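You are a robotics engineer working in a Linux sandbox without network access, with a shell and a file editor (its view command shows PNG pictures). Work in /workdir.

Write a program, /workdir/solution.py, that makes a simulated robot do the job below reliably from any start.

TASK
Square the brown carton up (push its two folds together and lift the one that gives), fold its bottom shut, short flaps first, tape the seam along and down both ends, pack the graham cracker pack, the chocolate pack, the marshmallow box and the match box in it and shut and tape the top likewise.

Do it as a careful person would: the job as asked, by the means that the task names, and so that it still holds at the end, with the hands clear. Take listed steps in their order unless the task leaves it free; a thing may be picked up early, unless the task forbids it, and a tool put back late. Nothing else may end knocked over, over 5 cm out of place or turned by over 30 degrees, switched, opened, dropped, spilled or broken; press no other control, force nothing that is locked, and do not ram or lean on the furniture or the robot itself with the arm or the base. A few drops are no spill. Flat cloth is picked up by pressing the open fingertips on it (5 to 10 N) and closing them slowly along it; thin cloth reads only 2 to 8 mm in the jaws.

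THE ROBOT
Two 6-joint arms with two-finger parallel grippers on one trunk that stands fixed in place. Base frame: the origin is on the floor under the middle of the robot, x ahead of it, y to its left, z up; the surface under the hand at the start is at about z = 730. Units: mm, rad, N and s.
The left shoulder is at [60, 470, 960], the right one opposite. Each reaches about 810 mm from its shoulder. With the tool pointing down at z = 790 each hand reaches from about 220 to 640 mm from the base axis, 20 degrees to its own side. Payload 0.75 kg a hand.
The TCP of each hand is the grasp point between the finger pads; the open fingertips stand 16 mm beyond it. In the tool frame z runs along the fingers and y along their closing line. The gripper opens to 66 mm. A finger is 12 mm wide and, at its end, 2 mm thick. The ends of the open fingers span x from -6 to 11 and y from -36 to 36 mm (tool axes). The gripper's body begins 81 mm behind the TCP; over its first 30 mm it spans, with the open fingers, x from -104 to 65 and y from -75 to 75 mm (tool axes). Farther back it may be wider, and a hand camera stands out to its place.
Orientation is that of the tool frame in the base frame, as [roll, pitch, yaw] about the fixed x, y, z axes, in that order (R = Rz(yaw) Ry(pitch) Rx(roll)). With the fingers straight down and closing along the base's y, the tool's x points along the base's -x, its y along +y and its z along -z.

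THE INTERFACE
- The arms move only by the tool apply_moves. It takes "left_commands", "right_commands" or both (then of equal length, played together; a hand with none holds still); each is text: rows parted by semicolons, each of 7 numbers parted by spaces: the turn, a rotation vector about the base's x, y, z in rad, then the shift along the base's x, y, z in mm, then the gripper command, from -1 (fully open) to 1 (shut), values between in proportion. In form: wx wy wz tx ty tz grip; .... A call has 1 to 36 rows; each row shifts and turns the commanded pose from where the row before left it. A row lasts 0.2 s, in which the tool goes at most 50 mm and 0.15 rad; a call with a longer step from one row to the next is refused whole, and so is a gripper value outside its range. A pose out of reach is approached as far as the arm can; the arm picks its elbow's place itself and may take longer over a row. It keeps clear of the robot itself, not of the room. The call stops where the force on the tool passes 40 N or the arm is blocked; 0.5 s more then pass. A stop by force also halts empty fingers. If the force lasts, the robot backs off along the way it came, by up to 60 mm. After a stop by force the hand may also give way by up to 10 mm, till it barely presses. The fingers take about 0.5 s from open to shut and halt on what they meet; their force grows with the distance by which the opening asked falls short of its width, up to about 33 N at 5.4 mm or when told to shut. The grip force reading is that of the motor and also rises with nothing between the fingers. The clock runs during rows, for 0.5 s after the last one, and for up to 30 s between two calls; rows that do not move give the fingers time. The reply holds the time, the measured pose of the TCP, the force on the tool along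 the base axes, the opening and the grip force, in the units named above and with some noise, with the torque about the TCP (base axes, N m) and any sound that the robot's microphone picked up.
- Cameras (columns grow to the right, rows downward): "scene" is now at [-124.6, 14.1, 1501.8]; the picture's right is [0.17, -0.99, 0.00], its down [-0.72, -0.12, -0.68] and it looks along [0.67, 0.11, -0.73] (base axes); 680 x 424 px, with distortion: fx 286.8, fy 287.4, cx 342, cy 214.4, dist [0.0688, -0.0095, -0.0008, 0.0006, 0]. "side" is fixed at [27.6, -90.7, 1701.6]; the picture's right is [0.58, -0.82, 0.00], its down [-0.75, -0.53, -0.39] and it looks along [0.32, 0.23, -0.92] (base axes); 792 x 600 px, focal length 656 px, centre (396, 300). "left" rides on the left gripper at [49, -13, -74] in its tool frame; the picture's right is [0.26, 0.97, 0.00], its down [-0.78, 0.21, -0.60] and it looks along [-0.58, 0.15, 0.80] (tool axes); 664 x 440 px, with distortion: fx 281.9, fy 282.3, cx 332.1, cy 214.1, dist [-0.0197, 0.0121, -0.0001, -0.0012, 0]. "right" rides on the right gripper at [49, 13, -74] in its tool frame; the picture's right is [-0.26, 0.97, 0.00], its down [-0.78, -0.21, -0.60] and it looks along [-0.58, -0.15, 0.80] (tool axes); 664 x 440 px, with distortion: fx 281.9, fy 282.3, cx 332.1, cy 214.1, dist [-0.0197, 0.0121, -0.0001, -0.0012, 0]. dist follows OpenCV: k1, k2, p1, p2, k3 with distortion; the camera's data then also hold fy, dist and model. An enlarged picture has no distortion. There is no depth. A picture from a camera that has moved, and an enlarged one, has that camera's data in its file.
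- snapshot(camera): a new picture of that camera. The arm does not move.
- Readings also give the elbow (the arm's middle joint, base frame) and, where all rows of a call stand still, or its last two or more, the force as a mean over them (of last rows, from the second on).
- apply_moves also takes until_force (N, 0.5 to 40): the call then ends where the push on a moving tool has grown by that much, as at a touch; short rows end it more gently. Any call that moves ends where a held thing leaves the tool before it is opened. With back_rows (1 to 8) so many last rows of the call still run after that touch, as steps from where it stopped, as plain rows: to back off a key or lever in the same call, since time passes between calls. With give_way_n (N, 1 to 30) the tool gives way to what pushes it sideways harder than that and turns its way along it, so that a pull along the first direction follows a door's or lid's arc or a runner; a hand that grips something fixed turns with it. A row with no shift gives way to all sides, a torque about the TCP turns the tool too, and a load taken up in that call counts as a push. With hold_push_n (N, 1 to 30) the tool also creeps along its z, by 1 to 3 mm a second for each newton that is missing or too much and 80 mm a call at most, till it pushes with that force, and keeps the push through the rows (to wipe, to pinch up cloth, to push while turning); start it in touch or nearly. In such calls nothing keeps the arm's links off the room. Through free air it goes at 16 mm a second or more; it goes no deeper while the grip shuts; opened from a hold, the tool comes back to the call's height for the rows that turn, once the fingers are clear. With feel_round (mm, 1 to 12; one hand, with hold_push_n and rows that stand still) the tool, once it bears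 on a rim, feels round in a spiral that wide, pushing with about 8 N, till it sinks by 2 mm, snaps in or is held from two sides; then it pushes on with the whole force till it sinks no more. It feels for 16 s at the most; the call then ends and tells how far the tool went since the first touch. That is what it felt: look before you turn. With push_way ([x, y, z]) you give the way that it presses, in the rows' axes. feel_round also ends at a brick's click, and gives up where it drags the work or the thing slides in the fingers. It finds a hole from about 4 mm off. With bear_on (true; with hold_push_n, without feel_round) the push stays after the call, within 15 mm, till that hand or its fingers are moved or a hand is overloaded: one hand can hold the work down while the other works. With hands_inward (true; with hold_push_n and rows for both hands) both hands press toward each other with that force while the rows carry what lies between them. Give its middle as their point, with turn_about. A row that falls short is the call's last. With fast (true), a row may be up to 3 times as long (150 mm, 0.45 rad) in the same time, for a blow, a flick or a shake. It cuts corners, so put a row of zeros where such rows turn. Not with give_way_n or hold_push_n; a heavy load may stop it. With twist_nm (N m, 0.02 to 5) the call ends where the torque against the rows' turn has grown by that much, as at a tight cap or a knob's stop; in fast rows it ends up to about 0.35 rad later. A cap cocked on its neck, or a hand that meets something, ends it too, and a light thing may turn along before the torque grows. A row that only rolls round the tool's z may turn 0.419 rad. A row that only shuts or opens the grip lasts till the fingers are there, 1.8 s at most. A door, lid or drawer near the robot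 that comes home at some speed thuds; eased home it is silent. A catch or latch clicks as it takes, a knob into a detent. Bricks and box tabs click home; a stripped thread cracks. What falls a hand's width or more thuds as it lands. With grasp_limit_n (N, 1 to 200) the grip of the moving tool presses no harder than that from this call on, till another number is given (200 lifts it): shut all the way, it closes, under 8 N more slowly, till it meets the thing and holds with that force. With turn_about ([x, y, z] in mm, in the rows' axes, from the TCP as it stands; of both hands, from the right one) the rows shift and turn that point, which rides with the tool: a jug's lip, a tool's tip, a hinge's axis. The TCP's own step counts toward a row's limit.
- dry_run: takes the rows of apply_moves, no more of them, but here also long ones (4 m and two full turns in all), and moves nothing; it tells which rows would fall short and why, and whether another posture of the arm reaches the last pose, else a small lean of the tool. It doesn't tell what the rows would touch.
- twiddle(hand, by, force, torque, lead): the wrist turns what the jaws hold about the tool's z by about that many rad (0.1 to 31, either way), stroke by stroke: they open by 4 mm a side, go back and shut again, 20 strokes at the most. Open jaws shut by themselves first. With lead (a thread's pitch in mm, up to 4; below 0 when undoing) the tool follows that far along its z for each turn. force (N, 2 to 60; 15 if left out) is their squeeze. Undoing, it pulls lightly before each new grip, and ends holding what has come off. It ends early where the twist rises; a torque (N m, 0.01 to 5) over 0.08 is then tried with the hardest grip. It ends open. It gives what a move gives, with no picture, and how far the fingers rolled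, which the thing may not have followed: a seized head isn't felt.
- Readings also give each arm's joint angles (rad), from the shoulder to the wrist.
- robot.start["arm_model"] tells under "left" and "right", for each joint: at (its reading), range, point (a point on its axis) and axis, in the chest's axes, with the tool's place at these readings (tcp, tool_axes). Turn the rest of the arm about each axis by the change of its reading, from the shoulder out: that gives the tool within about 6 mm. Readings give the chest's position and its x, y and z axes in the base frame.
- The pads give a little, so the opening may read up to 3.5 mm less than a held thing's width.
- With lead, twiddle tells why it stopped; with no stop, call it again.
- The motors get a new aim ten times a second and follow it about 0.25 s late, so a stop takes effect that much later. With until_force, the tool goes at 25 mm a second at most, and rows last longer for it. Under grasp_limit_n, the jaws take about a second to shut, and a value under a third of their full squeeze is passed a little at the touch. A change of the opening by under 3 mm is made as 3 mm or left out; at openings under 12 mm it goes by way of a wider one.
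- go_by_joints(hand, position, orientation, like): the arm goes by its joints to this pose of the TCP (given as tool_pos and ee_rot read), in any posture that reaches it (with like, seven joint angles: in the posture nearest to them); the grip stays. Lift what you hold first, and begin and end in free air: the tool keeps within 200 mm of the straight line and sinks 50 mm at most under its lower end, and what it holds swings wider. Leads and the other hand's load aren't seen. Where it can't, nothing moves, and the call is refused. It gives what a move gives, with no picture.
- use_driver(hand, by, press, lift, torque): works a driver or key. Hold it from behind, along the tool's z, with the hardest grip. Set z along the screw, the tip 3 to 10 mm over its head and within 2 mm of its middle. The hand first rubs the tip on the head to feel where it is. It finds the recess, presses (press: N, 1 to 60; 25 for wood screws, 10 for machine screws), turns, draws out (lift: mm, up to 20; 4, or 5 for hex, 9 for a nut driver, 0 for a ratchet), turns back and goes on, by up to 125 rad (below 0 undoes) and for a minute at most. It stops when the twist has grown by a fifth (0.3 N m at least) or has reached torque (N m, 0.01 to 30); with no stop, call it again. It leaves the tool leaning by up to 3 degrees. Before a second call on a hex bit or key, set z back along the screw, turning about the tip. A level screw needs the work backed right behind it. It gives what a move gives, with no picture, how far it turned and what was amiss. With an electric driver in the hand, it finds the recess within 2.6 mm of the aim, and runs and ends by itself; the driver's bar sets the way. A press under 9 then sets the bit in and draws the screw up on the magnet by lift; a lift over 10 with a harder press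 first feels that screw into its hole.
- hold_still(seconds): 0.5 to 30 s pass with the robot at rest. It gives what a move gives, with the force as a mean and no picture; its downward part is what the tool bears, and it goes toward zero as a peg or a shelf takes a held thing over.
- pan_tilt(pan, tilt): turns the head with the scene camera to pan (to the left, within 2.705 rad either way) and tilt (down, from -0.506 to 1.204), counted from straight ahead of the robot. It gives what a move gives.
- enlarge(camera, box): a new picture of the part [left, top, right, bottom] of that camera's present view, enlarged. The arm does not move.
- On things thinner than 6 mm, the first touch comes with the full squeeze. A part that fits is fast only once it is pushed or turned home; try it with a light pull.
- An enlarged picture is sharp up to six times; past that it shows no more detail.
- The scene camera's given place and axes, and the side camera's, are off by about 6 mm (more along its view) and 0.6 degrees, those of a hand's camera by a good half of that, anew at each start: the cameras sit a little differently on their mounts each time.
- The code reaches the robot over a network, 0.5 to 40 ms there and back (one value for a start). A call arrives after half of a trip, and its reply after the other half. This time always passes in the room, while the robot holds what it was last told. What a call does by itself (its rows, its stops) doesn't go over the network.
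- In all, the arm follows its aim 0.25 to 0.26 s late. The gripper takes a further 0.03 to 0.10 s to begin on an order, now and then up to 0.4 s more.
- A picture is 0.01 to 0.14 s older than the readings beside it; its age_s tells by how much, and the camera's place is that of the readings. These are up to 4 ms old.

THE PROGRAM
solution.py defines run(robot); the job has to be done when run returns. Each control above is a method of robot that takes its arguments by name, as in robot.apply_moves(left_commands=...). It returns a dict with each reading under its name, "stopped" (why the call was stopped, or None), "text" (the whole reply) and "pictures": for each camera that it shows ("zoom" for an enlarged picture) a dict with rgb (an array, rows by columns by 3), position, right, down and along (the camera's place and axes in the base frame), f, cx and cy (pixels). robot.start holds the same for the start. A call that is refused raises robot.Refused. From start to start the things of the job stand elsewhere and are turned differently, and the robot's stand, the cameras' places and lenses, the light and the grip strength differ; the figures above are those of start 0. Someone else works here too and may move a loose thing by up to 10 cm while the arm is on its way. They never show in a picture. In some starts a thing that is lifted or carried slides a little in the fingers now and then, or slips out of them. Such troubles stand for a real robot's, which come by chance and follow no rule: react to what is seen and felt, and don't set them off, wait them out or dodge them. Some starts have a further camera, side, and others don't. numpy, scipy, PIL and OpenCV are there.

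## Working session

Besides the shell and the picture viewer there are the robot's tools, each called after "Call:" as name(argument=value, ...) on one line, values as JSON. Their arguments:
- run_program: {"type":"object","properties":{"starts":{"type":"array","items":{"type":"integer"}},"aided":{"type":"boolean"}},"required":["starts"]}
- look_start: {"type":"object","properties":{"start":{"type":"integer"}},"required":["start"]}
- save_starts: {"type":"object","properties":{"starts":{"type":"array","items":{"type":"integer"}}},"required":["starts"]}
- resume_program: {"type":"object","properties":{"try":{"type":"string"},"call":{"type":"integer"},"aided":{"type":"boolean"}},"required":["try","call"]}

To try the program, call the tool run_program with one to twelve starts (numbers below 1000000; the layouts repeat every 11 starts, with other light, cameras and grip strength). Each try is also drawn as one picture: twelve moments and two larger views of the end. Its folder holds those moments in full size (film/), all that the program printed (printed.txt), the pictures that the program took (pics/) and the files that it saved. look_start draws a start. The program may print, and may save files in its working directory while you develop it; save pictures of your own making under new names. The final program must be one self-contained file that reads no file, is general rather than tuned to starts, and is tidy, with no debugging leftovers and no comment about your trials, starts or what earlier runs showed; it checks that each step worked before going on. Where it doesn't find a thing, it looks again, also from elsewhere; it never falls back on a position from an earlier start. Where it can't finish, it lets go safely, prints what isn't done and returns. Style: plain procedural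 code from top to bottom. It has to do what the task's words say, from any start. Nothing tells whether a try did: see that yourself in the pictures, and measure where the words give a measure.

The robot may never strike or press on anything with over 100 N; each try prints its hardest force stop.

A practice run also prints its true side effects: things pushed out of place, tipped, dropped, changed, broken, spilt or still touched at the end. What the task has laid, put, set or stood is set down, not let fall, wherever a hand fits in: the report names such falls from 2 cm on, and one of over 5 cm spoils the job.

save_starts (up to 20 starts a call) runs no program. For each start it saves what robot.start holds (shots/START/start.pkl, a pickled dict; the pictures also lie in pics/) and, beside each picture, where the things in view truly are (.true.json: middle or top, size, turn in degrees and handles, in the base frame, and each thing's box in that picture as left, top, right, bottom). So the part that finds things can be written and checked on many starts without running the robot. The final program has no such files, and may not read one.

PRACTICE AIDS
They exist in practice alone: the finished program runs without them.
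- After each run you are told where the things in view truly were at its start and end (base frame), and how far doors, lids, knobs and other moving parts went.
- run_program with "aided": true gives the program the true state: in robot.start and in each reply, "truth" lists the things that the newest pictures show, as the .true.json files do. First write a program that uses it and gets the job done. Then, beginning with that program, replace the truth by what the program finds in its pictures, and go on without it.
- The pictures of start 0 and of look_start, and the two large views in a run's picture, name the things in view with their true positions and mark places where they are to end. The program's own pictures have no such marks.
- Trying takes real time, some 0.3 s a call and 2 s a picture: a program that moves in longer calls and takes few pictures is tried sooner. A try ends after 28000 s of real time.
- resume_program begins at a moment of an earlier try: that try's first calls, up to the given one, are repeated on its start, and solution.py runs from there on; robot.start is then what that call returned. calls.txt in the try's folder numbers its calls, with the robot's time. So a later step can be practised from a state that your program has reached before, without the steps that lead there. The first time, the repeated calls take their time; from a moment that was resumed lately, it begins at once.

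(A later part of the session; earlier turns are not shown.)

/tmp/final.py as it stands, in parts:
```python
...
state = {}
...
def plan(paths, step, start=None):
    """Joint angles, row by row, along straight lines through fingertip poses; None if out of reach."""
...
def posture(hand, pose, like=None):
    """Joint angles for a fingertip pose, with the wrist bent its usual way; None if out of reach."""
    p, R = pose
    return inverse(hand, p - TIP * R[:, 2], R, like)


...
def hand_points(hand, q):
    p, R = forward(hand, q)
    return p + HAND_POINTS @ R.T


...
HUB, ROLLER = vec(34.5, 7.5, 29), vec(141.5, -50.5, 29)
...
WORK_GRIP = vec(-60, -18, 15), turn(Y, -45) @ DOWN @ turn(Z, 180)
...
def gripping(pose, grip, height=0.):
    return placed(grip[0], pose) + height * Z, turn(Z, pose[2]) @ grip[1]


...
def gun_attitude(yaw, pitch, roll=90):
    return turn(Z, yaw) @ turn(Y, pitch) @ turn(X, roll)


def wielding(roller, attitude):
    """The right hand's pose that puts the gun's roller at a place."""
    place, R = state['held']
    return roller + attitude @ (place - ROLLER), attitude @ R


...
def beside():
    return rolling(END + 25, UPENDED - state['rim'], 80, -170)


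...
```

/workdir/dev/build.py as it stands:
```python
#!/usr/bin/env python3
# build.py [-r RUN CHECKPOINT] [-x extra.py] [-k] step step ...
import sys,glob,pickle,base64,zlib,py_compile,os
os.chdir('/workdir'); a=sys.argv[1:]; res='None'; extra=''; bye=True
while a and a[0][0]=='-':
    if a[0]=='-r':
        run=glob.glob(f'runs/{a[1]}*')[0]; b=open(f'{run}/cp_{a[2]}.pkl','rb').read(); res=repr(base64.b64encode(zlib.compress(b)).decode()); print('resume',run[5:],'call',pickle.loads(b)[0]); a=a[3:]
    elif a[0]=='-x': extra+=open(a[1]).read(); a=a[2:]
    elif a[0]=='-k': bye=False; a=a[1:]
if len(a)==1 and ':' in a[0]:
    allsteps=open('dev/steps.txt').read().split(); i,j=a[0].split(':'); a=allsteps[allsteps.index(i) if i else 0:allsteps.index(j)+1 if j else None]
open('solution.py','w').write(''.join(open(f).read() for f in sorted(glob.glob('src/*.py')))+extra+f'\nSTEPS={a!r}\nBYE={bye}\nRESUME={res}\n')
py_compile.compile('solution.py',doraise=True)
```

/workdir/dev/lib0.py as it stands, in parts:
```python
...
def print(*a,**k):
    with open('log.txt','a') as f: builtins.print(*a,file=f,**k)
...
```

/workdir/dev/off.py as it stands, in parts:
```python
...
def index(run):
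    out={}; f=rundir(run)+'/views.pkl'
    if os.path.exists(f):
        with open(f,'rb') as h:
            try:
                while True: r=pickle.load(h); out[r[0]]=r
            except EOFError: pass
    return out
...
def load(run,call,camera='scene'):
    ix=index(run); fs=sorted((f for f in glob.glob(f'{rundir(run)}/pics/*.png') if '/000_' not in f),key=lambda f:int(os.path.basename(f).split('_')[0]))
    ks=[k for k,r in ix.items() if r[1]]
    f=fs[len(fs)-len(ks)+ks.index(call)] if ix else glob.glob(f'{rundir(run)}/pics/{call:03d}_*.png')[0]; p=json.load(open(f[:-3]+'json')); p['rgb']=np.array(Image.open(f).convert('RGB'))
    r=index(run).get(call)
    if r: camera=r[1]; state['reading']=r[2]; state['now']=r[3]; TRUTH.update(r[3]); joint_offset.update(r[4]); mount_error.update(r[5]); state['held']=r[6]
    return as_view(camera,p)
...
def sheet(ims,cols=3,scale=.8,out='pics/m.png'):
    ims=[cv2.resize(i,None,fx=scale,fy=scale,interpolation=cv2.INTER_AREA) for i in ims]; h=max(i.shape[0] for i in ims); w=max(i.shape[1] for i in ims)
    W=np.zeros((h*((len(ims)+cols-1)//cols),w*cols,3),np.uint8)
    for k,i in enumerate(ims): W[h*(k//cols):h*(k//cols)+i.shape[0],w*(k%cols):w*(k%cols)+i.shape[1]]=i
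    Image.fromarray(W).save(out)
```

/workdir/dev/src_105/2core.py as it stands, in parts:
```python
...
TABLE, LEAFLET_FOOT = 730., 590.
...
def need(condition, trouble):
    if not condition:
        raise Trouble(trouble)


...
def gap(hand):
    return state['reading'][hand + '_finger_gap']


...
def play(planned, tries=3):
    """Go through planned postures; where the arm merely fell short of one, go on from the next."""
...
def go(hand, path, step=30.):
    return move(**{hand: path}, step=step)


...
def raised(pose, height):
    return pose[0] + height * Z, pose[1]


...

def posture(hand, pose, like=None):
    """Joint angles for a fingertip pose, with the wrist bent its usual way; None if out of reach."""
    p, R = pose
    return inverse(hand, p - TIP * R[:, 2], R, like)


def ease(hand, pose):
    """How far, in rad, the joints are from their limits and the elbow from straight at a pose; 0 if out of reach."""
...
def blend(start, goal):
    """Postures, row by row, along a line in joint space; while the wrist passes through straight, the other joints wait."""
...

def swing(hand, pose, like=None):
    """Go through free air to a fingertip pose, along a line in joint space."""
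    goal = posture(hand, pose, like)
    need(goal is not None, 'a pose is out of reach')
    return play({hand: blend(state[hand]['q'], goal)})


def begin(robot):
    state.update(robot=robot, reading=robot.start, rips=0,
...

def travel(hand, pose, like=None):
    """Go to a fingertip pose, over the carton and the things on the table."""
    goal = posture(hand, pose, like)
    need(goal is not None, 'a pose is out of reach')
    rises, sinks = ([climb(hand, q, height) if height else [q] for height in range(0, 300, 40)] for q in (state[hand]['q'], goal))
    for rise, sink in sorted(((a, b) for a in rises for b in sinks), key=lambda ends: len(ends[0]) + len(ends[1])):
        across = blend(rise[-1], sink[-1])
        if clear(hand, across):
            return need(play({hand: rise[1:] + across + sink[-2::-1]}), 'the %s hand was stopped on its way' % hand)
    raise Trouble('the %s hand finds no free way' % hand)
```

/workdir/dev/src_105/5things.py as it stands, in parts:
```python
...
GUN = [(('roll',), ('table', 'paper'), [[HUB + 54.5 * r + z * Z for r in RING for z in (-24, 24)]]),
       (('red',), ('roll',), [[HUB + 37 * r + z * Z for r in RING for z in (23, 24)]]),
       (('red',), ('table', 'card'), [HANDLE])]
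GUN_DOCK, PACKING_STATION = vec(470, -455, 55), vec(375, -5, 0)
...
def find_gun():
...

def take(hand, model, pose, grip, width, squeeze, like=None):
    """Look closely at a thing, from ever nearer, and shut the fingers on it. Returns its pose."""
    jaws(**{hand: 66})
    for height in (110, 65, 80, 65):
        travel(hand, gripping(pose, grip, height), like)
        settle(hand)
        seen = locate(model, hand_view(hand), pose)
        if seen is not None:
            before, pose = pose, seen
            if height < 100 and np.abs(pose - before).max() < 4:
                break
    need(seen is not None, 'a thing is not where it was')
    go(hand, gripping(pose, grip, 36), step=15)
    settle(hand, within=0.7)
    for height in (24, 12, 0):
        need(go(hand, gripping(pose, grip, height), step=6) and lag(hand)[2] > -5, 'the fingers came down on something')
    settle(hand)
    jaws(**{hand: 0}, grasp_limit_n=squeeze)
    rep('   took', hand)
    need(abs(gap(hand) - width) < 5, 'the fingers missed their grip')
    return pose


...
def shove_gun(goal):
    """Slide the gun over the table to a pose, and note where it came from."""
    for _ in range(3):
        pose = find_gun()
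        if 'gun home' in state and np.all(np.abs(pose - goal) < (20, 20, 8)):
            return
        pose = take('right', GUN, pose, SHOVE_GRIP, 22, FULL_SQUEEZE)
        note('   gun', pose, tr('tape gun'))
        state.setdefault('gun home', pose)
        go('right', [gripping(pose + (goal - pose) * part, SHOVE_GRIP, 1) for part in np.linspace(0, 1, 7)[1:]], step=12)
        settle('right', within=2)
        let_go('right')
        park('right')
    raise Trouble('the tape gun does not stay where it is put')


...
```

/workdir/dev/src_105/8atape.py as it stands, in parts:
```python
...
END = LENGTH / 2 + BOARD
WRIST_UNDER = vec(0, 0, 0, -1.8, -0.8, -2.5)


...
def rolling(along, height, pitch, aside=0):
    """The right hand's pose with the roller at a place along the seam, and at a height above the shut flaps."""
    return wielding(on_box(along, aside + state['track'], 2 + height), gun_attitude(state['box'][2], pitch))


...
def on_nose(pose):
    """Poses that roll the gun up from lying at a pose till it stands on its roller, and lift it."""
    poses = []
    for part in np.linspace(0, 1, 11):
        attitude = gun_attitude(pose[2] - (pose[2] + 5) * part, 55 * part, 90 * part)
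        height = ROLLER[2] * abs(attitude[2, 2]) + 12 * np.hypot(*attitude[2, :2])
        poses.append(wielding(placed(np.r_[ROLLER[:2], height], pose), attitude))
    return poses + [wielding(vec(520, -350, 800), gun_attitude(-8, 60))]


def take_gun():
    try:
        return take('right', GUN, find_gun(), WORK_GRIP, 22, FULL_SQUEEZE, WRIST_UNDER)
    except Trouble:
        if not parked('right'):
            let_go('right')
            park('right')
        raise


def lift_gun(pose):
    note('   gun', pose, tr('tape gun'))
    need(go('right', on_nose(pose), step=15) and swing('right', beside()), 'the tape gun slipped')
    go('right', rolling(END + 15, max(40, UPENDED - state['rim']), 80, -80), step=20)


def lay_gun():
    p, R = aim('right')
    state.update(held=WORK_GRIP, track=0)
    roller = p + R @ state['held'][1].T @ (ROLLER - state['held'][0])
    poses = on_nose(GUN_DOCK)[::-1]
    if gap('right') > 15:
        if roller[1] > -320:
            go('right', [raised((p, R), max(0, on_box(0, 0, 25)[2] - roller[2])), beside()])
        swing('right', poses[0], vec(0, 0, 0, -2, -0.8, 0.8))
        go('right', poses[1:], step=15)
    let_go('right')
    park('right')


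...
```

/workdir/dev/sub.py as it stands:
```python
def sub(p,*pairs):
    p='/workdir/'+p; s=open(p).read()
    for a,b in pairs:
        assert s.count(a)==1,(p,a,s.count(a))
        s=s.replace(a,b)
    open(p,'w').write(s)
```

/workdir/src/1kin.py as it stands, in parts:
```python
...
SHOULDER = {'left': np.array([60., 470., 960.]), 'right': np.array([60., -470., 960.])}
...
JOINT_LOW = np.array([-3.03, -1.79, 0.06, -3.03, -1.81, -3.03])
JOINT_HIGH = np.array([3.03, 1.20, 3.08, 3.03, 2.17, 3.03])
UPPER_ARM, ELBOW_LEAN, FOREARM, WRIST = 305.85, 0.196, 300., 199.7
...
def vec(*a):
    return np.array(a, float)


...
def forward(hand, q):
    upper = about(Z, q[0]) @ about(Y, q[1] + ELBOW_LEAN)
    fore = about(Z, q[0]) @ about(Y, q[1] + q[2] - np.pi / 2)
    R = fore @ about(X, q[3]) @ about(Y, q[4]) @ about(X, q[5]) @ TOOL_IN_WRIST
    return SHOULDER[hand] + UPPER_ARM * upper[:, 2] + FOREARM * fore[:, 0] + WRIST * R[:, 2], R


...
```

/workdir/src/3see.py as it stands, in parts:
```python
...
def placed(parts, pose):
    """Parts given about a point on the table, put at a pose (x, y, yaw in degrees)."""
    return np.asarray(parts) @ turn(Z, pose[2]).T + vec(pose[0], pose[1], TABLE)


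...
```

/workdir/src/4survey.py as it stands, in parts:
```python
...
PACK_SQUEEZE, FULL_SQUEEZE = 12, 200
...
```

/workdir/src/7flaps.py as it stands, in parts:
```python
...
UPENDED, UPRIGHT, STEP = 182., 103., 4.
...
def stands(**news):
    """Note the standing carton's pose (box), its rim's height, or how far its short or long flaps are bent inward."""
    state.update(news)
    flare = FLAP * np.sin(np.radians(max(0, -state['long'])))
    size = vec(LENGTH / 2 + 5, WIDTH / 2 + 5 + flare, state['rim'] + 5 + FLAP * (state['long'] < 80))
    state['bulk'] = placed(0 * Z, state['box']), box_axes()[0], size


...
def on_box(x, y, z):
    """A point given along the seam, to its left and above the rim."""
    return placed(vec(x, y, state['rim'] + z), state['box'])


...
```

```bash
cd /workdir; cat > /tmp/v.py <<'E'
exec(open('/workdir/dev/off.py').read())
note=lambda *a:0
stands(box=vec(365,-120,-12),rim=UPENDED,short=87,long=90); state.update(held=WORK_GRIP,track=0)
print('beside',posture('right',beside()).round(2).tolist())
def nose(pose,y1,p1,ey,ep,er):
    poses=[]
    for part in np.linspace(0,1,11):
        att=gun_attitude(pose[2]+(y1-pose[2])*part**ey,p1*part**ep,90*part**er)
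        h=ROLLER[2]*abs(att[2,2])+12*np.hypot(*att[2,:2])
        poses.append(wielding(placed(np.r_[ROLLER[:2],h],pose),att))
    return poses
for x in (450,500,550):
  for y in (-450,-490):
    for yaw in (-60,-45,-30,-15,0,15,30):
        pose=vec(x,y,yaw); qs=[posture('right',gripping(pose,WORK_GRIP,h)) for h in (0,65,110)]
        s=f'{x} {y} {yaw}: '
        if any(q is None for q in qs): print(s,'no',[q is None for q in qs]); continue
        best=None
        for y1 in (-8,-20):
          for p1 in (55,70):
            for ey,ep,er in ((1,1,1),(2,1,1),(1,.6,1.5),(2,.6,1.5),(.6,1,1)):
                pl=plan({'right':nose(pose,y1,p1,ey,ep,er)+[beside()]},15,{'right':qs[0]})
                if not pl: continue
                Q=np.array(pl['right']); m=min((Q-JOINT_LOW).min(),(JOINT_HIGH-Q).min()); sc=min(m,Q[:,4].min())
                if best is None or sc>best[0]+.02: best=(sc,y1,p1,ey,ep,er,round(m,2),round(Q[:,4].min(),2),np.abs(np.diff(Q,axis=0)).max().round(2),len(Q))
        print(s,qs[0].round(2).tolist(),'q4@110',qs[2][4].round(2),best and best[1:])
E
python3 -W ignore /tmp/v.py
```

```text
beside [0.07, -0.02, 1.57, 0.74, 1.27, -1.47]
450 -450 -60:  [0.63, 0.6, 2.16, -1.12, 0.89, -0.51] q4@110 1.06 (-20, 70, 2, 0.6, 1.5, np.float64(0.46), np.float64(0.67), np.float64(0.1), 66)
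450 -450 -45:  [0.61, 0.53, 2.36, -1.5, 0.77, -0.35] q4@110 0.87 (-20, 70, 2, 0.6, 1.5, np.float64(0.43), np.float64(0.55), np.float64(0.15), 65)
450 -450 -30:  [0.51, 0.49, 2.54, -2.01, 0.74, -0.13] q4@110 0.66 (-20, 70, 2, 0.6, 1.5, np.float64(0.33), np.float64(0.38), np.float64(0.27), 69)
450 -450 -15:  [0.31, 0.49, 2.67, -2.58, 0.8, 0.01] q4@110 0.42 None
450 -450 0:  no [True, True, True]
450 -450 15:  [-0.27, 0.49, 2.64, 2.6, 0.77, 0.01] q4@110 0.4 None
450 -450 30:  [-0.44, 0.5, 2.5, 2.05, 0.71, 0.18] q4@110 0.62 None
450 -490 -60:  [0.52, 0.57, 2.24, -1.25, 0.84, -0.46] q4@110 0.99 (-20, 70, 2, 0.6, 1.5, np.float64(0.4), np.float64(0.64), np.float64(0.11), 68)
450 -490 -45:  [0.48, 0.51, 2.44, -1.68, 0.75, -0.27] q4@110 0.79 (-20, 70, 2, 0.6, 1.5, np.float64(0.36), np.float64(0.49), np.float64(0.19), 68)
450 -490 -30:  [0.34, 0.49, 2.6, -2.23, 0.75, -0.06] q4@110 0.57 (-20, 70, 2, 0.6, 1.5, np.float64(0.23), np.float64(0.29), np.float64(0.32), 73)
450 -490 -15:  [0.1, 0.49, 2.7, -2.8, 0.82, 0.02] q4@110 0.33 None
450 -490 0:  [-0.21, 0.49, 2.69, 2.94, 0.82, -0.01] q4@110 0.28 None
450 -490 15:  [-0.45, 0.49, 2.6, 2.39, 0.74, 0.06] q4@110 0.49 None
450 -490 30:  [-0.58, 0.51, 2.43, 1.84, 0.72, 0.27] q4@110 0.71 None
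500 -450 -60:  [0.55, 0.66, 1.99, -1.11, 0.91, -0.65] q4@110 1.06 (-20, 70, 2, 0.6, 1.5, np.float64(0.54), np.float64(0.71), np.float64(0.09), 66)
500 -450 -45:  [0.52, 0.58, 2.21, -1.47, 0.76, -0.51] q4@110 0.85 (-20, 70, 2, 0.6, 1.5, np.float64(0.51), np.float64(0.59), np.float64(0.14), 66)
500 -450 -30:  [0.42, 0.53, 2.39, -1.97, 0.67, -0.3] q4@110 0.62 (-20, 70, 2, 0.6, 1.5, np.float64(0.38), np.float64(0.39), np.float64(0.25), 70)
500 -450 -15:  [0.25, 0.5, 2.5, -2.55, 0.67, -0.11] q4@110 0.37 None
500 -450 0:  no [True, True, True]
500 -450 15:  [-0.22, 0.51, 2.48, 2.57, 0.65, 0.12] q4@110 0.36 None
500 -450 30:  [-0.37, 0.54, 2.34, 1.99, 0.64, 0.35] q4@110 0.59 None
500 -490 -60:  [0.45, 0.63, 2.07, -1.22, 0.85, -0.61] q4@110 0.99 (-20, 70, 2, 0.6, 1.5, np.float64(0.49), np.float64(0.68), np.float64(0.1), 68)
500 -490 -45:  [0.4, 0.56, 2.27, -1.63, 0.72, -0.45] q4@110 0.77 (-20, 70, 2, 0.6, 1.5, np.float64(0.44), np.float64(0.52), np.float64(0.17), 68)
500 -490 -30:  [0.28, 0.51, 2.43, -2.17, 0.66, -0.23] q4@110 0.53 (-20, 70, 2, 0.6, 1.5, np.float64(0.29), np.float64(0.32), np.float64(0.31), 72)
500 -490 -15:  [0.08, 0.5, 2.53, -2.76, 0.67, -0.06] q4@110 0.29 None
500 -490 0:  [-0.17, 0.5, 2.53, 2.95, 0.67, 0.03] q4@110 0.23 None
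500 -490 15:  [-0.37, 0.51, 2.44, 2.37, 0.64, 0.19] q4@110 0.44 None
500 -490 30:  [-0.49, 0.56, 2.28, 1.8, 0.66, 0.43] q4@110 0.67 None
550 -450 -60:  [0.49, 0.73, 1.8, -1.07, 0.93, -0.79] q4@110 1.07 (-8, 70, 2, 0.6, 1.5, np.float64(0.47), np.float64(0.77), np.float64(0.08), 65)
550 -450 -45:  [0.45, 0.64, 2.03, -1.4, 0.74, -0.68] q4@110 0.83 (-20, 70, 2, 0.6, 1.5, np.float64(0.56), np.float64(0.62), np.float64(0.13), 67)
550 -450 -30:  [0.36, 0.58, 2.21, -1.89, 0.61, -0.48] q4@110 0.59 (-20, 70, 2, 0.6, 1.5, np.float64(0.44), np.float64(0.41), np.float64(0.22), 71)
550 -450 -15:  [0.2, 0.54, 2.33, -2.49, 0.55, -0.23] q4@110 0.33 None
550 -450 0:  no [True, True, True]
550 -450 15:  [-0.18, 0.55, 2.3, 2.5, 0.53, 0.25] q4@110 0.32 None
550 -450 30:  [-0.31, 0.59, 2.16, 1.89, 0.58, 0.53] q4@110 0.56 None
550 -490 -60:  [0.4, 0.7, 1.88, -1.16, 0.87, -0.77] q4@110 1.0 (-8, 70, 2, 0.6, 1.5, np.float64(0.49), np.float64(0.74), np.float64(0.09), 67)
550 -490 -45:  [0.35, 0.62, 2.09, -1.54, 0.69, -0.63] q4@110 0.76 (-20, 70, 2, 0.6, 1.5, np.float64(0.52), np.float64(0.55), np.float64(0.15), 69)
550 -490 -30:  [0.23, 0.56, 2.26, -2.07, 0.59, -0.4] q4@110 0.51 (-20, 70, 2, 0.6, 1.5, np.float64(0.34), np.float64(0.34), np.float64(0.28), 73)
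550 -490 -15:  [0.06, 0.54, 2.35, -2.69, 0.55, -0.16] q4@110 0.26 None
550 -490 0:  [-0.14, 0.53, 2.35, 2.95, 0.53, 0.07] q4@110 0.17 None
550 -490 15:  [-0.31, 0.56, 2.26, 2.3, 0.54, 0.34] q4@110 0.39 None
550 -490 30:  [-0.42, 0.61, 2.1, 1.72, 0.62, 0.62] q4@110 0.64 None
```

```bash
cd /workdir; cat > /tmp/v.py <<'E'
exec(open('/workdir/dev/off.py').read())
note=lambda *a:0
stands(box=vec(365,-128,-12),rim=UPENDED,short=87,long=90); state.update(held=WORK_GRIP,track=0)
def nose(pose,dy,p1,ep,er):
    poses=[]
    for part in np.linspace(0,1,11):
        att=gun_attitude(pose[2]+dy*part**2,p1*part**ep,90*part**er)
        h=ROLLER[2]*abs(att[2,2])+12*np.hypot(*att[2,:2])
        poses.append(wielding(placed(np.r_[ROLLER[:2],h],pose),att))
    return poses
def dist(P):
    m,w,s=state['bulk']; l=np.abs((P-m)@np.column_stack([w,np.cross(Z,w),Z]))-s; return np.linalg.norm(np.maximum(l,0),axis=-1).min()
for pose in (vec(520,-430,-40),vec(540,-430,-45),vec(540,-440,-50),vec(560,-420,-45),vec(560,-420,-38),vec(500,-440,-45)):
    q0=posture('right',gripping(pose,WORK_GRIP))
    for dy,p1,ep,er in ((0,65,1,1),(0,65,.7,1.5),(0,70,1,2),(15,70,1,2),(15,60,1,1.5)):
        pl=plan({'right':nose(pose,dy,p1,ep,er)+[beside()]},15,{'right':q0})
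        if not pl: print(pose,dy,p1,ep,er,'no'); continue
        Q=np.array(pl['right']); m=min((Q-JOINT_LOW).min(),(JOINT_HIGH-Q).min())
        W=np.array([(lambda p,R:p-WRIST*R[:,2])(*forward('right',q)) for q in Q]); H=np.array([hand_points('right',q) for q in Q])
        print(pose,dy,p1,ep,er,'marg %.2f q4 %.2f dq %.2f'%(m,Q[:,4].min(),np.abs(np.diff(Q,axis=0)).max()),len(Q),'wrist-box %.0f hand-box %.0f'%(dist(W),dist(H)),'ymin %.0f'%H[...,1].min(),'xmax %.0f'%H[...,0].max(),'zmin %.0f'%H[...,2].min(),'r %.0f'%np.linalg.norm(W-SHOULDER['right'],axis=1).max(),'roller',placed(ROLLER,pose)[:2].round())
E
python3 -W ignore /tmp/v.py
```

```text
[ 520. -430.  -40.] 0 65 1 1 marg 0.37 q4 0.15 dq 0.25 71 wrist-box 94 hand-box 63 ymin -614 xmax 586 zmin 745 r 469 roller [ 596. -560.]
[ 520. -430.  -40.] 0 65 0.7 1.5 marg 0.61 q4 0.53 dq 0.12 71 wrist-box 94 hand-box 63 ymin -614 xmax 586 zmin 745 r 469 roller [ 596. -560.]
[ 520. -430.  -40.] 0 70 1 2 marg 0.61 q4 0.53 dq 0.13 72 wrist-box 94 hand-box 63 ymin -632 xmax 600 zmin 745 r 469 roller [ 596. -560.]
[ 520. -430.  -40.] 15 70 1 2 marg 0.51 q4 0.51 dq 0.13 68 wrist-box 94 hand-box 63 ymin -673 xmax 596 zmin 745 r 469 roller [ 596. -560.]
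[ 520. -430.  -40.] 15 60 1 1.5 marg 0.28 q4 0.31 dq 0.16 65 wrist-box 94 hand-box 63 ymin -650 xmax 563 zmin 745 r 469 roller [ 596. -560.]
[ 540. -430.  -45.] 0 65 1 1 marg 0.55 q4 0.19 dq 0.16 71 wrist-box 73 hand-box 44 ymin -604 xmax 597 zmin 745 r 469 roller [ 604. -566.]
[ 540. -430.  -45.] 0 65 0.7 1.5 marg 0.56 q4 0.56 dq 0.10 71 wrist-box 73 hand-box 44 ymin -604 xmax 597 zmin 745 r 469 roller [ 604. -566.]
[ 540. -430.  -45.] 0 70 1 2 marg 0.56 q4 0.60 dq 0.10 73 wrist-box 73 hand-box 44 ymin -623 xmax 610 zmin 745 r 469 roller [ 604. -566.]
[ 540. -430.  -45.] 15 70 1 2 marg 0.56 q4 0.58 dq 0.10 69 wrist-box 73 hand-box 44 ymin -666 xmax 606 zmin 745 r 469 roller [ 604. -566.]
[ 540. -430.  -45.] 15 60 1 1.5 marg 0.38 q4 0.36 dq 0.13 65 wrist-box 73 hand-box 44 ymin -639 xmax 574 zmin 745 r 469 roller [ 604. -566.]
[ 540. -440.  -50.] 0 65 1 1 marg 0.54 q4 0.20 dq 0.15 71 wrist-box 67 hand-box 39 ymin -605 xmax 587 zmin 745 r 469 roller [ 592. -581.]
[ 540. -440.  -50.] 0 65 0.7 1.5 marg 0.54 q4 0.49 dq 0.09 71 wrist-box 67 hand-box 39 ymin -605 xmax 587 zmin 745 r 469 roller [ 592. -581.]
[ 540. -440.  -50.] 0 70 1 2 marg 0.54 q4 0.60 dq 0.09 73 wrist-box 67 hand-box 39 ymin -626 xmax 599 zmin 745 r 469 roller [ 592. -581.]
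[ 540. -440.  -50.] 15 70 1 2 marg 0.54 q4 0.61 dq 0.09 69 wrist-box 67 hand-box 39 ymin -668 xmax 595 zmin 745 r 469 roller [ 592. -581.]
[ 540. -440.  -50.] 15 60 1 1.5 marg 0.43 q4 0.36 dq 0.13 65 wrist-box 67 hand-box 39 ymin -636 xmax 565 zmin 745 r 469 roller [ 592. -581.]
[ 560. -420.  -45.] 0 65 1 1 marg 0.52 q4 0.23 dq 0.14 71 wrist-box 59 hand-box 30 ymin -594 xmax 617 zmin 745 r 469 roller [ 624. -556.]
[ 560. -420.  -45.] 0 65 0.7 1.5 marg 0.52 q4 0.54 dq 0.09 71 wrist-box 59 hand-box 30 ymin -594 xmax 617 zmin 745 r 469 roller [ 624. -556.]
[ 560. -420.  -45.] 0 70 1 2 marg 0.52 q4 0.64 dq 0.09 73 wrist-box 59 hand-box 30 ymin -613 xmax 630 zmin 745 r 469 roller [ 624. -556.]
[ 560. -420.  -45.] 15 70 1 2 marg 0.52 q4 0.62 dq 0.10 69 wrist-box 59 hand-box 30 ymin -656 xmax 626 zmin 745 r 469 roller [ 624. -556.]
[ 560. -420.  -45.] 15 60 1 1.5 marg 0.44 q4 0.39 dq 0.12 65 wrist-box 59 hand-box 30 ymin -629 xmax 594 zmin 745 r 469 roller [ 624. -556.]
[ 560. -420.  -38.] 0 65 1 1 marg 0.46 q4 0.20 dq 0.19 71 wrist-box 83 hand-box 50 ymin -608 xmax 629 zmin 745 r 469 roller [ 640. -547.]
[ 560. -420.  -38.] 0 65 0.7 1.5 marg 0.56 q4 0.56 dq 0.12 71 wrist-box 83 hand-box 50 ymin -608 xmax 629 zmin 745 r 469 roller [ 640. -547.]
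[ 560. -420.  -38.] 0 70 1 2 marg 0.56 q4 0.55 dq 0.12 73 wrist-box 83 hand-box 50 ymin -625 xmax 644 zmin 745 r 469 roller [ 640. -547.]
[ 560. -420.  -38.] 15 70 1 2 marg 0.55 q4 0.54 dq 0.13 69 wrist-box 83 hand-box 50 ymin -665 xmax 640 zmin 745 r 491 roller [ 640. -547.]
[ 560. -420.  -38.] 15 60 1 1.5 marg 0.35 q4 0.36 dq 0.14 65 wrist-box 83 hand-box 50 ymin -644 xmax 606 zmin 745 r 469 roller [ 640. -547.]
[ 500. -440.  -45.] 0 65 1 1 marg 0.41 q4 0.15 dq 0.23 71 wrist-box 91 hand-box 62 ymin -614 xmax 557 zmin 745 r 469 roller [ 564. -576.]
[ 500. -440.  -45.] 0 65 0.7 1.5 marg 0.62 q4 0.55 dq 0.11 71 wrist-box 91 hand-box 62 ymin -614 xmax 557 zmin 745 r 469 roller [ 564. -576.]
[ 500. -440.  -45.] 0 70 1 2 marg 0.62 q4 0.55 dq 0.11 72 wrist-box 91 hand-box 62 ymin -633 xmax 570 zmin 745 r 469 roller [ 564. -576.]
[ 500. -440.  -45.] 15 70 1 2 marg 0.54 q4 0.53 dq 0.11 69 wrist-box 91 hand-box 62 ymin -676 xmax 566 zmin 745 r 469 roller [ 564. -576.]
[ 500. -440.  -45.] 15 60 1 1.5 marg 0.29 q4 0.31 dq 0.16 65 wrist-box 91 hand-box 62 ymin -649 xmax 534 zmin 745 r 469 roller [ 564. -576.]
```

```bash
cd /workdir; cat > /tmp/e.py <<'E'
exec(open('/workdir/dev/sub.py').read())
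sub('src/8atape.py',
('''WRIST_UNDER = vec(0, 0, 0, -1.8, -0.8, -2.5)
''','''GUN_AT_HAND = vec(510, -425, -40)
'''),
('''    """Poses that roll the gun up from lying at a pose till it stands on its roller, and lift it."""
''','''    """Poses that roll the gun up from lying at a pose till it stands on its roller, and carry it to the carton's side."""
'''),
('''gun_attitude(pose[2] - (pose[2] + 5) * part, 55 * part, 90 * part)''','''gun_attitude(pose[2], 62 * part ** 0.7, 90 * part ** 1.5)'''),
('''    return poses + [wielding(vec(520, -350, 800), gun_attitude(-8, 60))]
''','''    return poses + [wielding(vec(530, -380, TABLE + 55), gun_attitude(-15, 62)), beside()]
'''),
('''        return take('right', GUN, find_gun(), WORK_GRIP, 22, FULL_SQUEEZE, WRIST_UNDER)
''','''        return take('right', GUN, shove_gun(GUN_AT_HAND), WORK_GRIP, 22, FULL_SQUEEZE)
'''),
('''    need(go('right', on_nose(pose), step=15) and swing('right', beside()), 'the tape gun slipped')
    go('right', rolling(END + 15, max(40, UPENDED - state['rim']), 80, -80), step=20)
''','''    over = rolling(END + 15, max(40, UPENDED - state['rim']), 80, -80)
    need(go('right', on_nose(pose) + [over], step=15), 'the tape gun slipped')
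'''),
('''    poses = on_nose(GUN_DOCK)[::-1]
    if gap('right') > 15:
        if roller[1] > -320:
            go('right', [raised((p, R), max(0, on_box(0, 0, 25)[2] - roller[2])), beside()])
        swing('right', poses[0], vec(0, 0, 0, -2, -0.8, 0.8))
        go('right', poses[1:], step=15)
''','''    poses = on_nose(GUN_AT_HAND)
    if gap('right') > 15:
        last = np.argmin([np.linalg.norm(place - p) + 200 * np.linalg.norm(attitude - R) for place, attitude in poses])
        if roller[1] > -320:
            go('right', raised((p, R), max(0, on_box(0, 0, 25)[2] - roller[2])))
            last = -1
        go('right', poses[last::-1], step=15)
'''))
sub('src/5things.py',
('''def take(hand, model, pose, grip, width, squeeze, like=None):''','''def take(hand, model, pose, grip, width, squeeze):'''),
('''gripping(pose, grip, height), like)''','''gripping(pose, grip, height))'''),
('''    """Slide the gun over the table to a pose, and note where it came from."""''','''    """Slide the gun over the table to a pose, and note where it came from; returns the pose that it has then."""'''),
('''< (20, 20, 8)):
            return
''','''< (16, 16, 7)):
            return pose
'''))
sub('src/2core.py',
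('''def swing(hand, pose, like=None):
    """Go through free air to a fingertip pose, along a line in joint space."""
    goal = posture(hand, pose, like)
    need(goal is not None, 'a pose is out of reach')
    return play({hand: blend(state[hand]['q'], goal)})


''',''),
('''def travel(hand, pose, like=None):''','''def travel(hand, pose):'''),
('''    goal = posture(hand, pose, like)
''','''    goal = posture(hand, pose)
'''),
('''def posture(hand, pose, like=None):''','''def posture(hand, pose):'''),
('''R, like)


def ease''','''R, None)


def ease'''))
E
python3 /tmp/e.py; grep -n "like" src/*.py | cut -c1-150; python3 dev/build.py :; python3 -W ignore dev/mock.py 8 | tail -4; grep -h -A3 "== tidy_up" runs/105*/log.txt | head -0; grep -h "   gun \[" runs/105*/log.txt | head -30
```

```text
src/1kin.py:73:def inverse(hand, p, R, like):
src/1kin.py:74:    """Joint angles for a pose, in the posture nearest to `like`; None where there are none."""
src/1kin.py:89:    if like is not None:
src/1kin.py:90:        wrists = [like[3:] + wrap(wrist - like[3:]) for wrist in (q[3:], vec(q3 + np.pi, -q4, q5 + np.pi))]
src/1kin.py:91:        q[3:] = min(wrists, key=lambda wrist: np.abs(wrist - like[3:]).sum())
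src/2core.py:108:                                                       like=list(state['reading'][hand + '_joint angles']))
8 ok 448 moves 1041.8 s
   tight: fold_short/r r588 j0.27 d204; set_upright/r r589 j0.24 d15; carry/l r594 j0.14 d38; stow/l r594 j0.15 d85;
   gun [ 429.3 -371.4   33.3] ([438.0, -366.0, 759.0], 33.0, 0)
   gun [ 467.8 -457.2   56.1] ([478.0, -448.0, 759.0], 56.0, 0)
   gun [ 482.4 -441.4   56.1] ([493.0, -431.0, 759.0], 56.0, 0)
   gun [ 475.3 -447.4   56. ] ([487.0, -440.0, 759.0], 56.0, 0)
   gun [ 411.5 -367.4   13.6] ([410.0, -370.0, 759.0], 13.0, 0)
   gun [ 470.3 -452.6   56.1] ([470.0, -458.0, 759.0], 56.0, 0)
   gun [ 474.  -458.3   55.2] ([474.0, -464.0, 759.0], 55.0, 0)
   gun [ 471.7 -455.8   54.5] ([472.0, -461.0, 759.0], 55.0, 0)
   gun [ 420.  -347.6   32.8] ([417.0, -351.0, 759.0], 33.0, 0)
   gun [ 468.9 -455.2   56.7] ([467.0, -458.0, 759.0], 56.0, 0)
   gun [ 469.1 -454.    56.1] ([467.0, -457.0, 759.0], 56.0, 0)
   gun [ 472.4 -454.7   55.7] ([471.0, -458.0, 759.0], 55.0, 0)
   gun [ 511.7 -469.5    7.4] ([511.0, -470.0, 759.0], 7.0, 0)
   gun [ 470.3 -458.9   53.9] ([472.0, -459.0, 759.0], 54.0, 0)
   gun [ 473.1 -452.1   55.3] ([475.0, -453.0, 759.0], 55.0, 0)
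   gun [ 475.5 -449.2   55.6] ([477.0, -451.0, 759.0], 56.0, 0)
   gun [ 479.4 -411.6   10.6] ([474.0, -416.0, 759.0], 10.0, 0)
   gun [ 487.7 -442.    14.4] ([476.0, -451.0, 759.0], 14.0, 0)
   gun [ 472.1 -455.2   54.9] ([462.0, -465.0, 759.0], 55.0, 0)
   gun [ 409.9 -367.8   13.5] ([410.0, -370.0, 759.0], 13.0, 0)
   gun [ 470.4 -453.2   55.5] ([472.0, -456.0, 759.0], 56.0, 0)
   gun [ 473.6 -452.9   54.5] ([473.0, -457.0, 759.0], 56.0, 0)
   gun [ 473.4 -457.9   54.9] ([475.0, -463.0, 759.0], 56.0, 0)
   gun [ 463.9 -401.7   15.2] ([464.0, -404.0, 759.0], 14.0, 0)
   gun [ 468.  -456.2   56.5] ([471.0, -459.0, 759.0], 56.0, 0)
   gun [ 471.  -450.5   55.6] ([474.0, -453.0, 759.0], 55.0, 0)
   gun [ 472.2 -453.8   55.3] ([473.0, -458.0, 759.0], 55.0, 0)
   gun [ 570.5 -380.9   32. ] ([582.0, -378.0, 759.0], 32.0, 0)
   gun [ 470.9 -455.7   54.7] ([482.0, -454.0, 759.0], 54.0, 0)
   gun [ 481.1 -447.6   55.5] ([492.0, -446.0, 759.0], 55.0, 0)
```

```bash
cd /workdir; python3 dev/build.py -r 105_start66 fold_flaps -k tape_seam
```

```text
resume 105_start66 call 286
```

Call:
resume_program(try="105_start66", call=286, aided=true)

```text
start 66: the program ran to its end; ended at 616 s after 95 calls; force stops 0; side effects: campfire box back bottom is still touched; campfire box front bottom is still touched; picture: runs/107_start66/film.png
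truly, at the start (base frame, mm): graham cracker pack middle [295.0, 337.0, 750.0], turned -72.0 degrees; brown carton inside top [340.0, -26.0, 813.0], turned -94.0 degrees; chocolate pack middle [383.0, 172.0, 743.0], turned -79.0 degrees; marshmallow box middle [476.0, 308.0, 751.0], turned -150.0 degrees; match box middle [539.0, 140.0, 743.0], turned 140.0 degrees; brown carton front bottom flap middle [293.0, -23.0, 732.0], turned to 0.0 degrees (shut 90.0, open 0.0); brown carton left wall middle [386.0, 6.0, 738.0], turned to 2.0 degrees (shut 90.0, open 0.0); brown carton left bottom flap middle [299.0, 12.0, 738.0], turned to 0.0 degrees (shut 90.0, open 0.0); brown carton back wall middle [373.0, -188.0, 741.0], turned to 178.0 degrees (shut 90.0, open 0.0); brown carton back bottom flap middle [282.0, -182.0, 741.0], turned to 0.0 degrees (shut 90.0, open 0.0); brown carton front top flap middle [475.0, -35.0, 732.0], turned to 0.0 degrees (shut 90.0, open 0.0); brown carton left top flap middle [474.0, 0.0, 738.0], turned to 0.0 degrees (shut 90.0, open 0.0); brown carton back top flap middle [464.0, -195.0, 741.0], turned to 0.0 degrees (shut 90.0, open 0.0); leaflet middle [728.0, -8.0, 863.0], turned -90.0 degrees
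truly, at the end (base frame, mm): brown carton middle [376.0, -55.0, 861.0], turned 168.0 degrees; graham cracker pack middle [295.0, 337.0, 750.0], turned -72.0 degrees; brown carton inside top [358.0, -135.0, 906.0], turned 168.0 degrees; chocolate pack middle [400.0, 406.0, 743.0], turned -90.0 degrees; marshmallow box middle [476.0, 308.0, 751.0], turned -150.0 degrees; match box middle [543.0, 204.0, 743.0], turned -180.0 degrees; brown carton right bottom flap middle [284.0, -119.0, 908.0], turned to 89.7 degrees (shut 90.0, open 0.0); brown carton front bottom flap middle [367.0, -95.0, 913.0], turned to 88.9 degrees (shut 90.0, open 0.0); brown carton back bottom flap middle [350.0, -175.0, 913.0], turned to 89.0 degrees (shut 90.0, open 0.0); brown carton right wall middle [244.0, -111.0, 861.0], turned to 89.9 degrees (shut 90.0, open 0.0); brown carton back wall middle [341.0, -215.0, 861.0], turned to 90.1 degrees (shut 90.0, open 0.0); brown carton left bottom flap middle [433.0, -151.0, 908.0], turned to 89.7 degrees (shut 90.0, open 0.0); brown carton right top flap middle [244.0, -110.0, 774.0], turned to -0.0 degrees (shut 90.0, open 0.0); brown carton left wall middle [473.0, -160.0, 861.0], turned to 89.9 degrees (shut 90.0, open 0.0); brown carton front top flap middle [376.0, -53.0, 770.0], turned to -2.8 degrees (shut 90.0, open 0.0); brown carton back top flap middle [342.0, -212.0, 770.0], turned to 4.7 degrees (shut 90.0, open 0.0)
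truly, parts that move: brown carton front bottom flap turns from 90 (shut) to 0 (open) degrees: 0 at the start, 0 to 90.3 on the way, 88.9 at the end; brown carton left wall turns from 90 (shut) to 0 (open) degrees: 2 at the start, 2 to 135 on the way, 89.9 at the end; brown carton left bottom flap turns from 90 (shut) to 0 (open) degrees: 0 at the start, 0 to 144 on the way, 89.7 at the end; brown carton back wall turns from 90 (shut) to 0 (open) degrees: 178 at the start, 45 to 178 on the way, 90.1 at the end; brown carton back bottom flap turns from 90 (shut) to 0 (open) degrees: 0 at the start, -14.7 to 90.3 on the way, 89 at the end; brown carton front top flap turns from 90 (shut) to 0 (open) degrees: 0 at the start, -3.8 to 3.4 on the way, -2.8 at the end; brown carton left top flap turns from 90 (shut) to 0 (open) degrees: 0 at the start, 0 to 0 on the way, 0 at the end; brown carton back top flap turns from 90 (shut) to 0 (open) degrees: 0 at the start, -2 to 5.2 on the way, 4.7 at the end
Taping again, as the tape gun slipped.
Taping again, as the tape gun is not in sight.
Taping again, as the tape gun is not in sight.
Taping again, as the tape gun is not in sight.
Taping again, as the tape gun is not in sight.
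Taping again, as the tape gun is not in sight.
Taping again, as the tape gun is not in sight.
```

```bash
cd /workdir; cut -c1-200 runs/107_start66/log.txt | head -30; cat > /tmp/v.py <<'E'
exec(open('/workdir/dev/off.py').read())
ix=index('107_start66'); print([(k,r[1]) for k,r in ix.items()][:16])
ks=[k for k in ix if k>335][:4]
for k in ks: print(k,[t for n,t in ix[k][3].items() if 'gun' in n])
sheet([load('107_start66',k)['rgb'] for k in ks],2,1)
E
python3 -W ignore /tmp/v.py
```

```text
== tape_seam call 286 t 498.6
   locate scene red [ 467.2 -458.4   56.9] [0.4 0.5 0.4] 432 [93.  1.  0.]
   locate right red [ 471.5 -454.2   55. ] [0.3 0.4 0.2] 300 [80.  0.  0.]
   locate right red [ 471.5 -454.5   55. ] [0.3 0.3 0.2] 258 [88.  0.  0.]
   took r tip[ 449.5 -514.2  742.6] err[-2.4 -0.2 -0.4] F[ 4. -0.  1.] gap21.8
   gun [ 471.5 -454.5   55. ] ([462.0, -465.0, 759.0], 55.0, 0)
   locate scene red [ 507.2 -423.6  -38.9] [0.6 0.5 0.2] 343 [89.  0.  0.]
   locate right red [ 510.  -422.5  -39.3] [0.3 0.2 0.2] 437 [72.  1.  0.]
   locate right red [ 510.1 -422.9  -39.1] [0.2 0.2 0.1] 397 [73.  1.  0.]
   took r tip[ 451.8 -400.   745.1] err[-0.4 -0.9  0.1] F[ 2.  0. -0.] gap21.8
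   gun [ 510.1 -422.9  -39.1] ([500.0, -429.0, 759.0], -39.0, 0)
   STOP stopped in row 34 (right hand): the held thing left the tool; the commanded pose is now the measured one [[0.04, -0.05, 1.73, 0.77, 1.15, -1.63]]
   TROUBLE Trouble('the tape gun slipped') need:126 < lift_gun:1436 < lay_strip:1583
   T trouble C[375, -55, 861] yaw168 tilt90 rbf=90 fbf=90 bbf=90 lbf=90 lw=90 ftf=-3 btf=5 thud
   TROUBLE Trouble('the tape gun is not in sight') find_gun:822 < shove_gun:877 < take_gun:1425 < lay_strip:1580
   T trouble C[375, -55, 861] yaw168 tilt90 rbf=90 fbf=89 bbf=89 lbf=90 lw=90 ftf=-3 btf=5
   TROUBLE Trouble('the tape gun is not in sight') find_gun:822 < shove_gun:877 < take_gun:1425 < lay_strip:1580
   T trouble C[376, -55, 861] yaw168 tilt90 rbf=90 fbf=89 bbf=89 lbf=90 lw=90 ftf=-3 btf=5
   TROUBLE Trouble('the tape gun is not in sight') find_gun:822 < shove_gun:877 < take_gun:1425 < lay_strip:1580
   T trouble C[376, -55, 861] yaw168 tilt90 rbf=90 fbf=89 bbf=89 lbf=90 lw=90 ftf=-3 btf=5
   TROUBLE Trouble('the tape gun is not in sight') find_gun:822 < shove_gun:877 < take_gun:1425 < lay_strip:1580
   T trouble C[376, -55, 861] yaw168 tilt90 rbf=90 fbf=89 bbf=89 lbf=90 lw=90 ftf=-3 btf=5
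   TROUBLE Trouble('the tape gun is not in sight') find_gun:822 < shove_gun:877 < take_gun:1425 < lay_strip:1580
   T trouble C[376, -55, 861] yaw168 tilt90 rbf=90 fbf=89 bbf=89 lbf=90 lw=90 ftf=-3 btf=5
   TROUBLE Trouble('the tape gun is not in sight') find_gun:822 < shove_gun:877 < take_gun:1425 < lay_strip:1580
   T trouble C[376, -55, 861] yaw168 tilt90 rbf=90 fbf=89 bbf=89 lbf=90 lw=90 ftf=-3 btf=5
FAILED Trouble('the tape does not take all along the seam') tape_seam:1612 < <module>:1
   T failed C[376, -55, 861] yaw168 tilt90 rbf=90 fbf=89 bbf=89 lbf=90 lw=90 ftf=-3 btf=5
[(287, 'scene'), (292, 'right'), (298, 'right'), (317, 'scene'), (323, 'right'), (329, 'right'), (344, 'scene'), (345, 'scene'), (346, 'scene'), (348, 'right'), (350, 'scene'), (351, 'scene'), (352, 'scene'), (354, 'right'), (356, 'scene'), (357, 'scene')]
344 []
345 []
346 []
348 [{'name': 'red tape gun', 'centre': [758.0, -332.0, 759.0], 'size': [307.0, 125.0, 58.0], 'yaw': 174.0, 'tilt': 0, 'foot_top_z': [730.0, 788.0], 'handles': [[853.0, -324.0, 759.0]]}]
```

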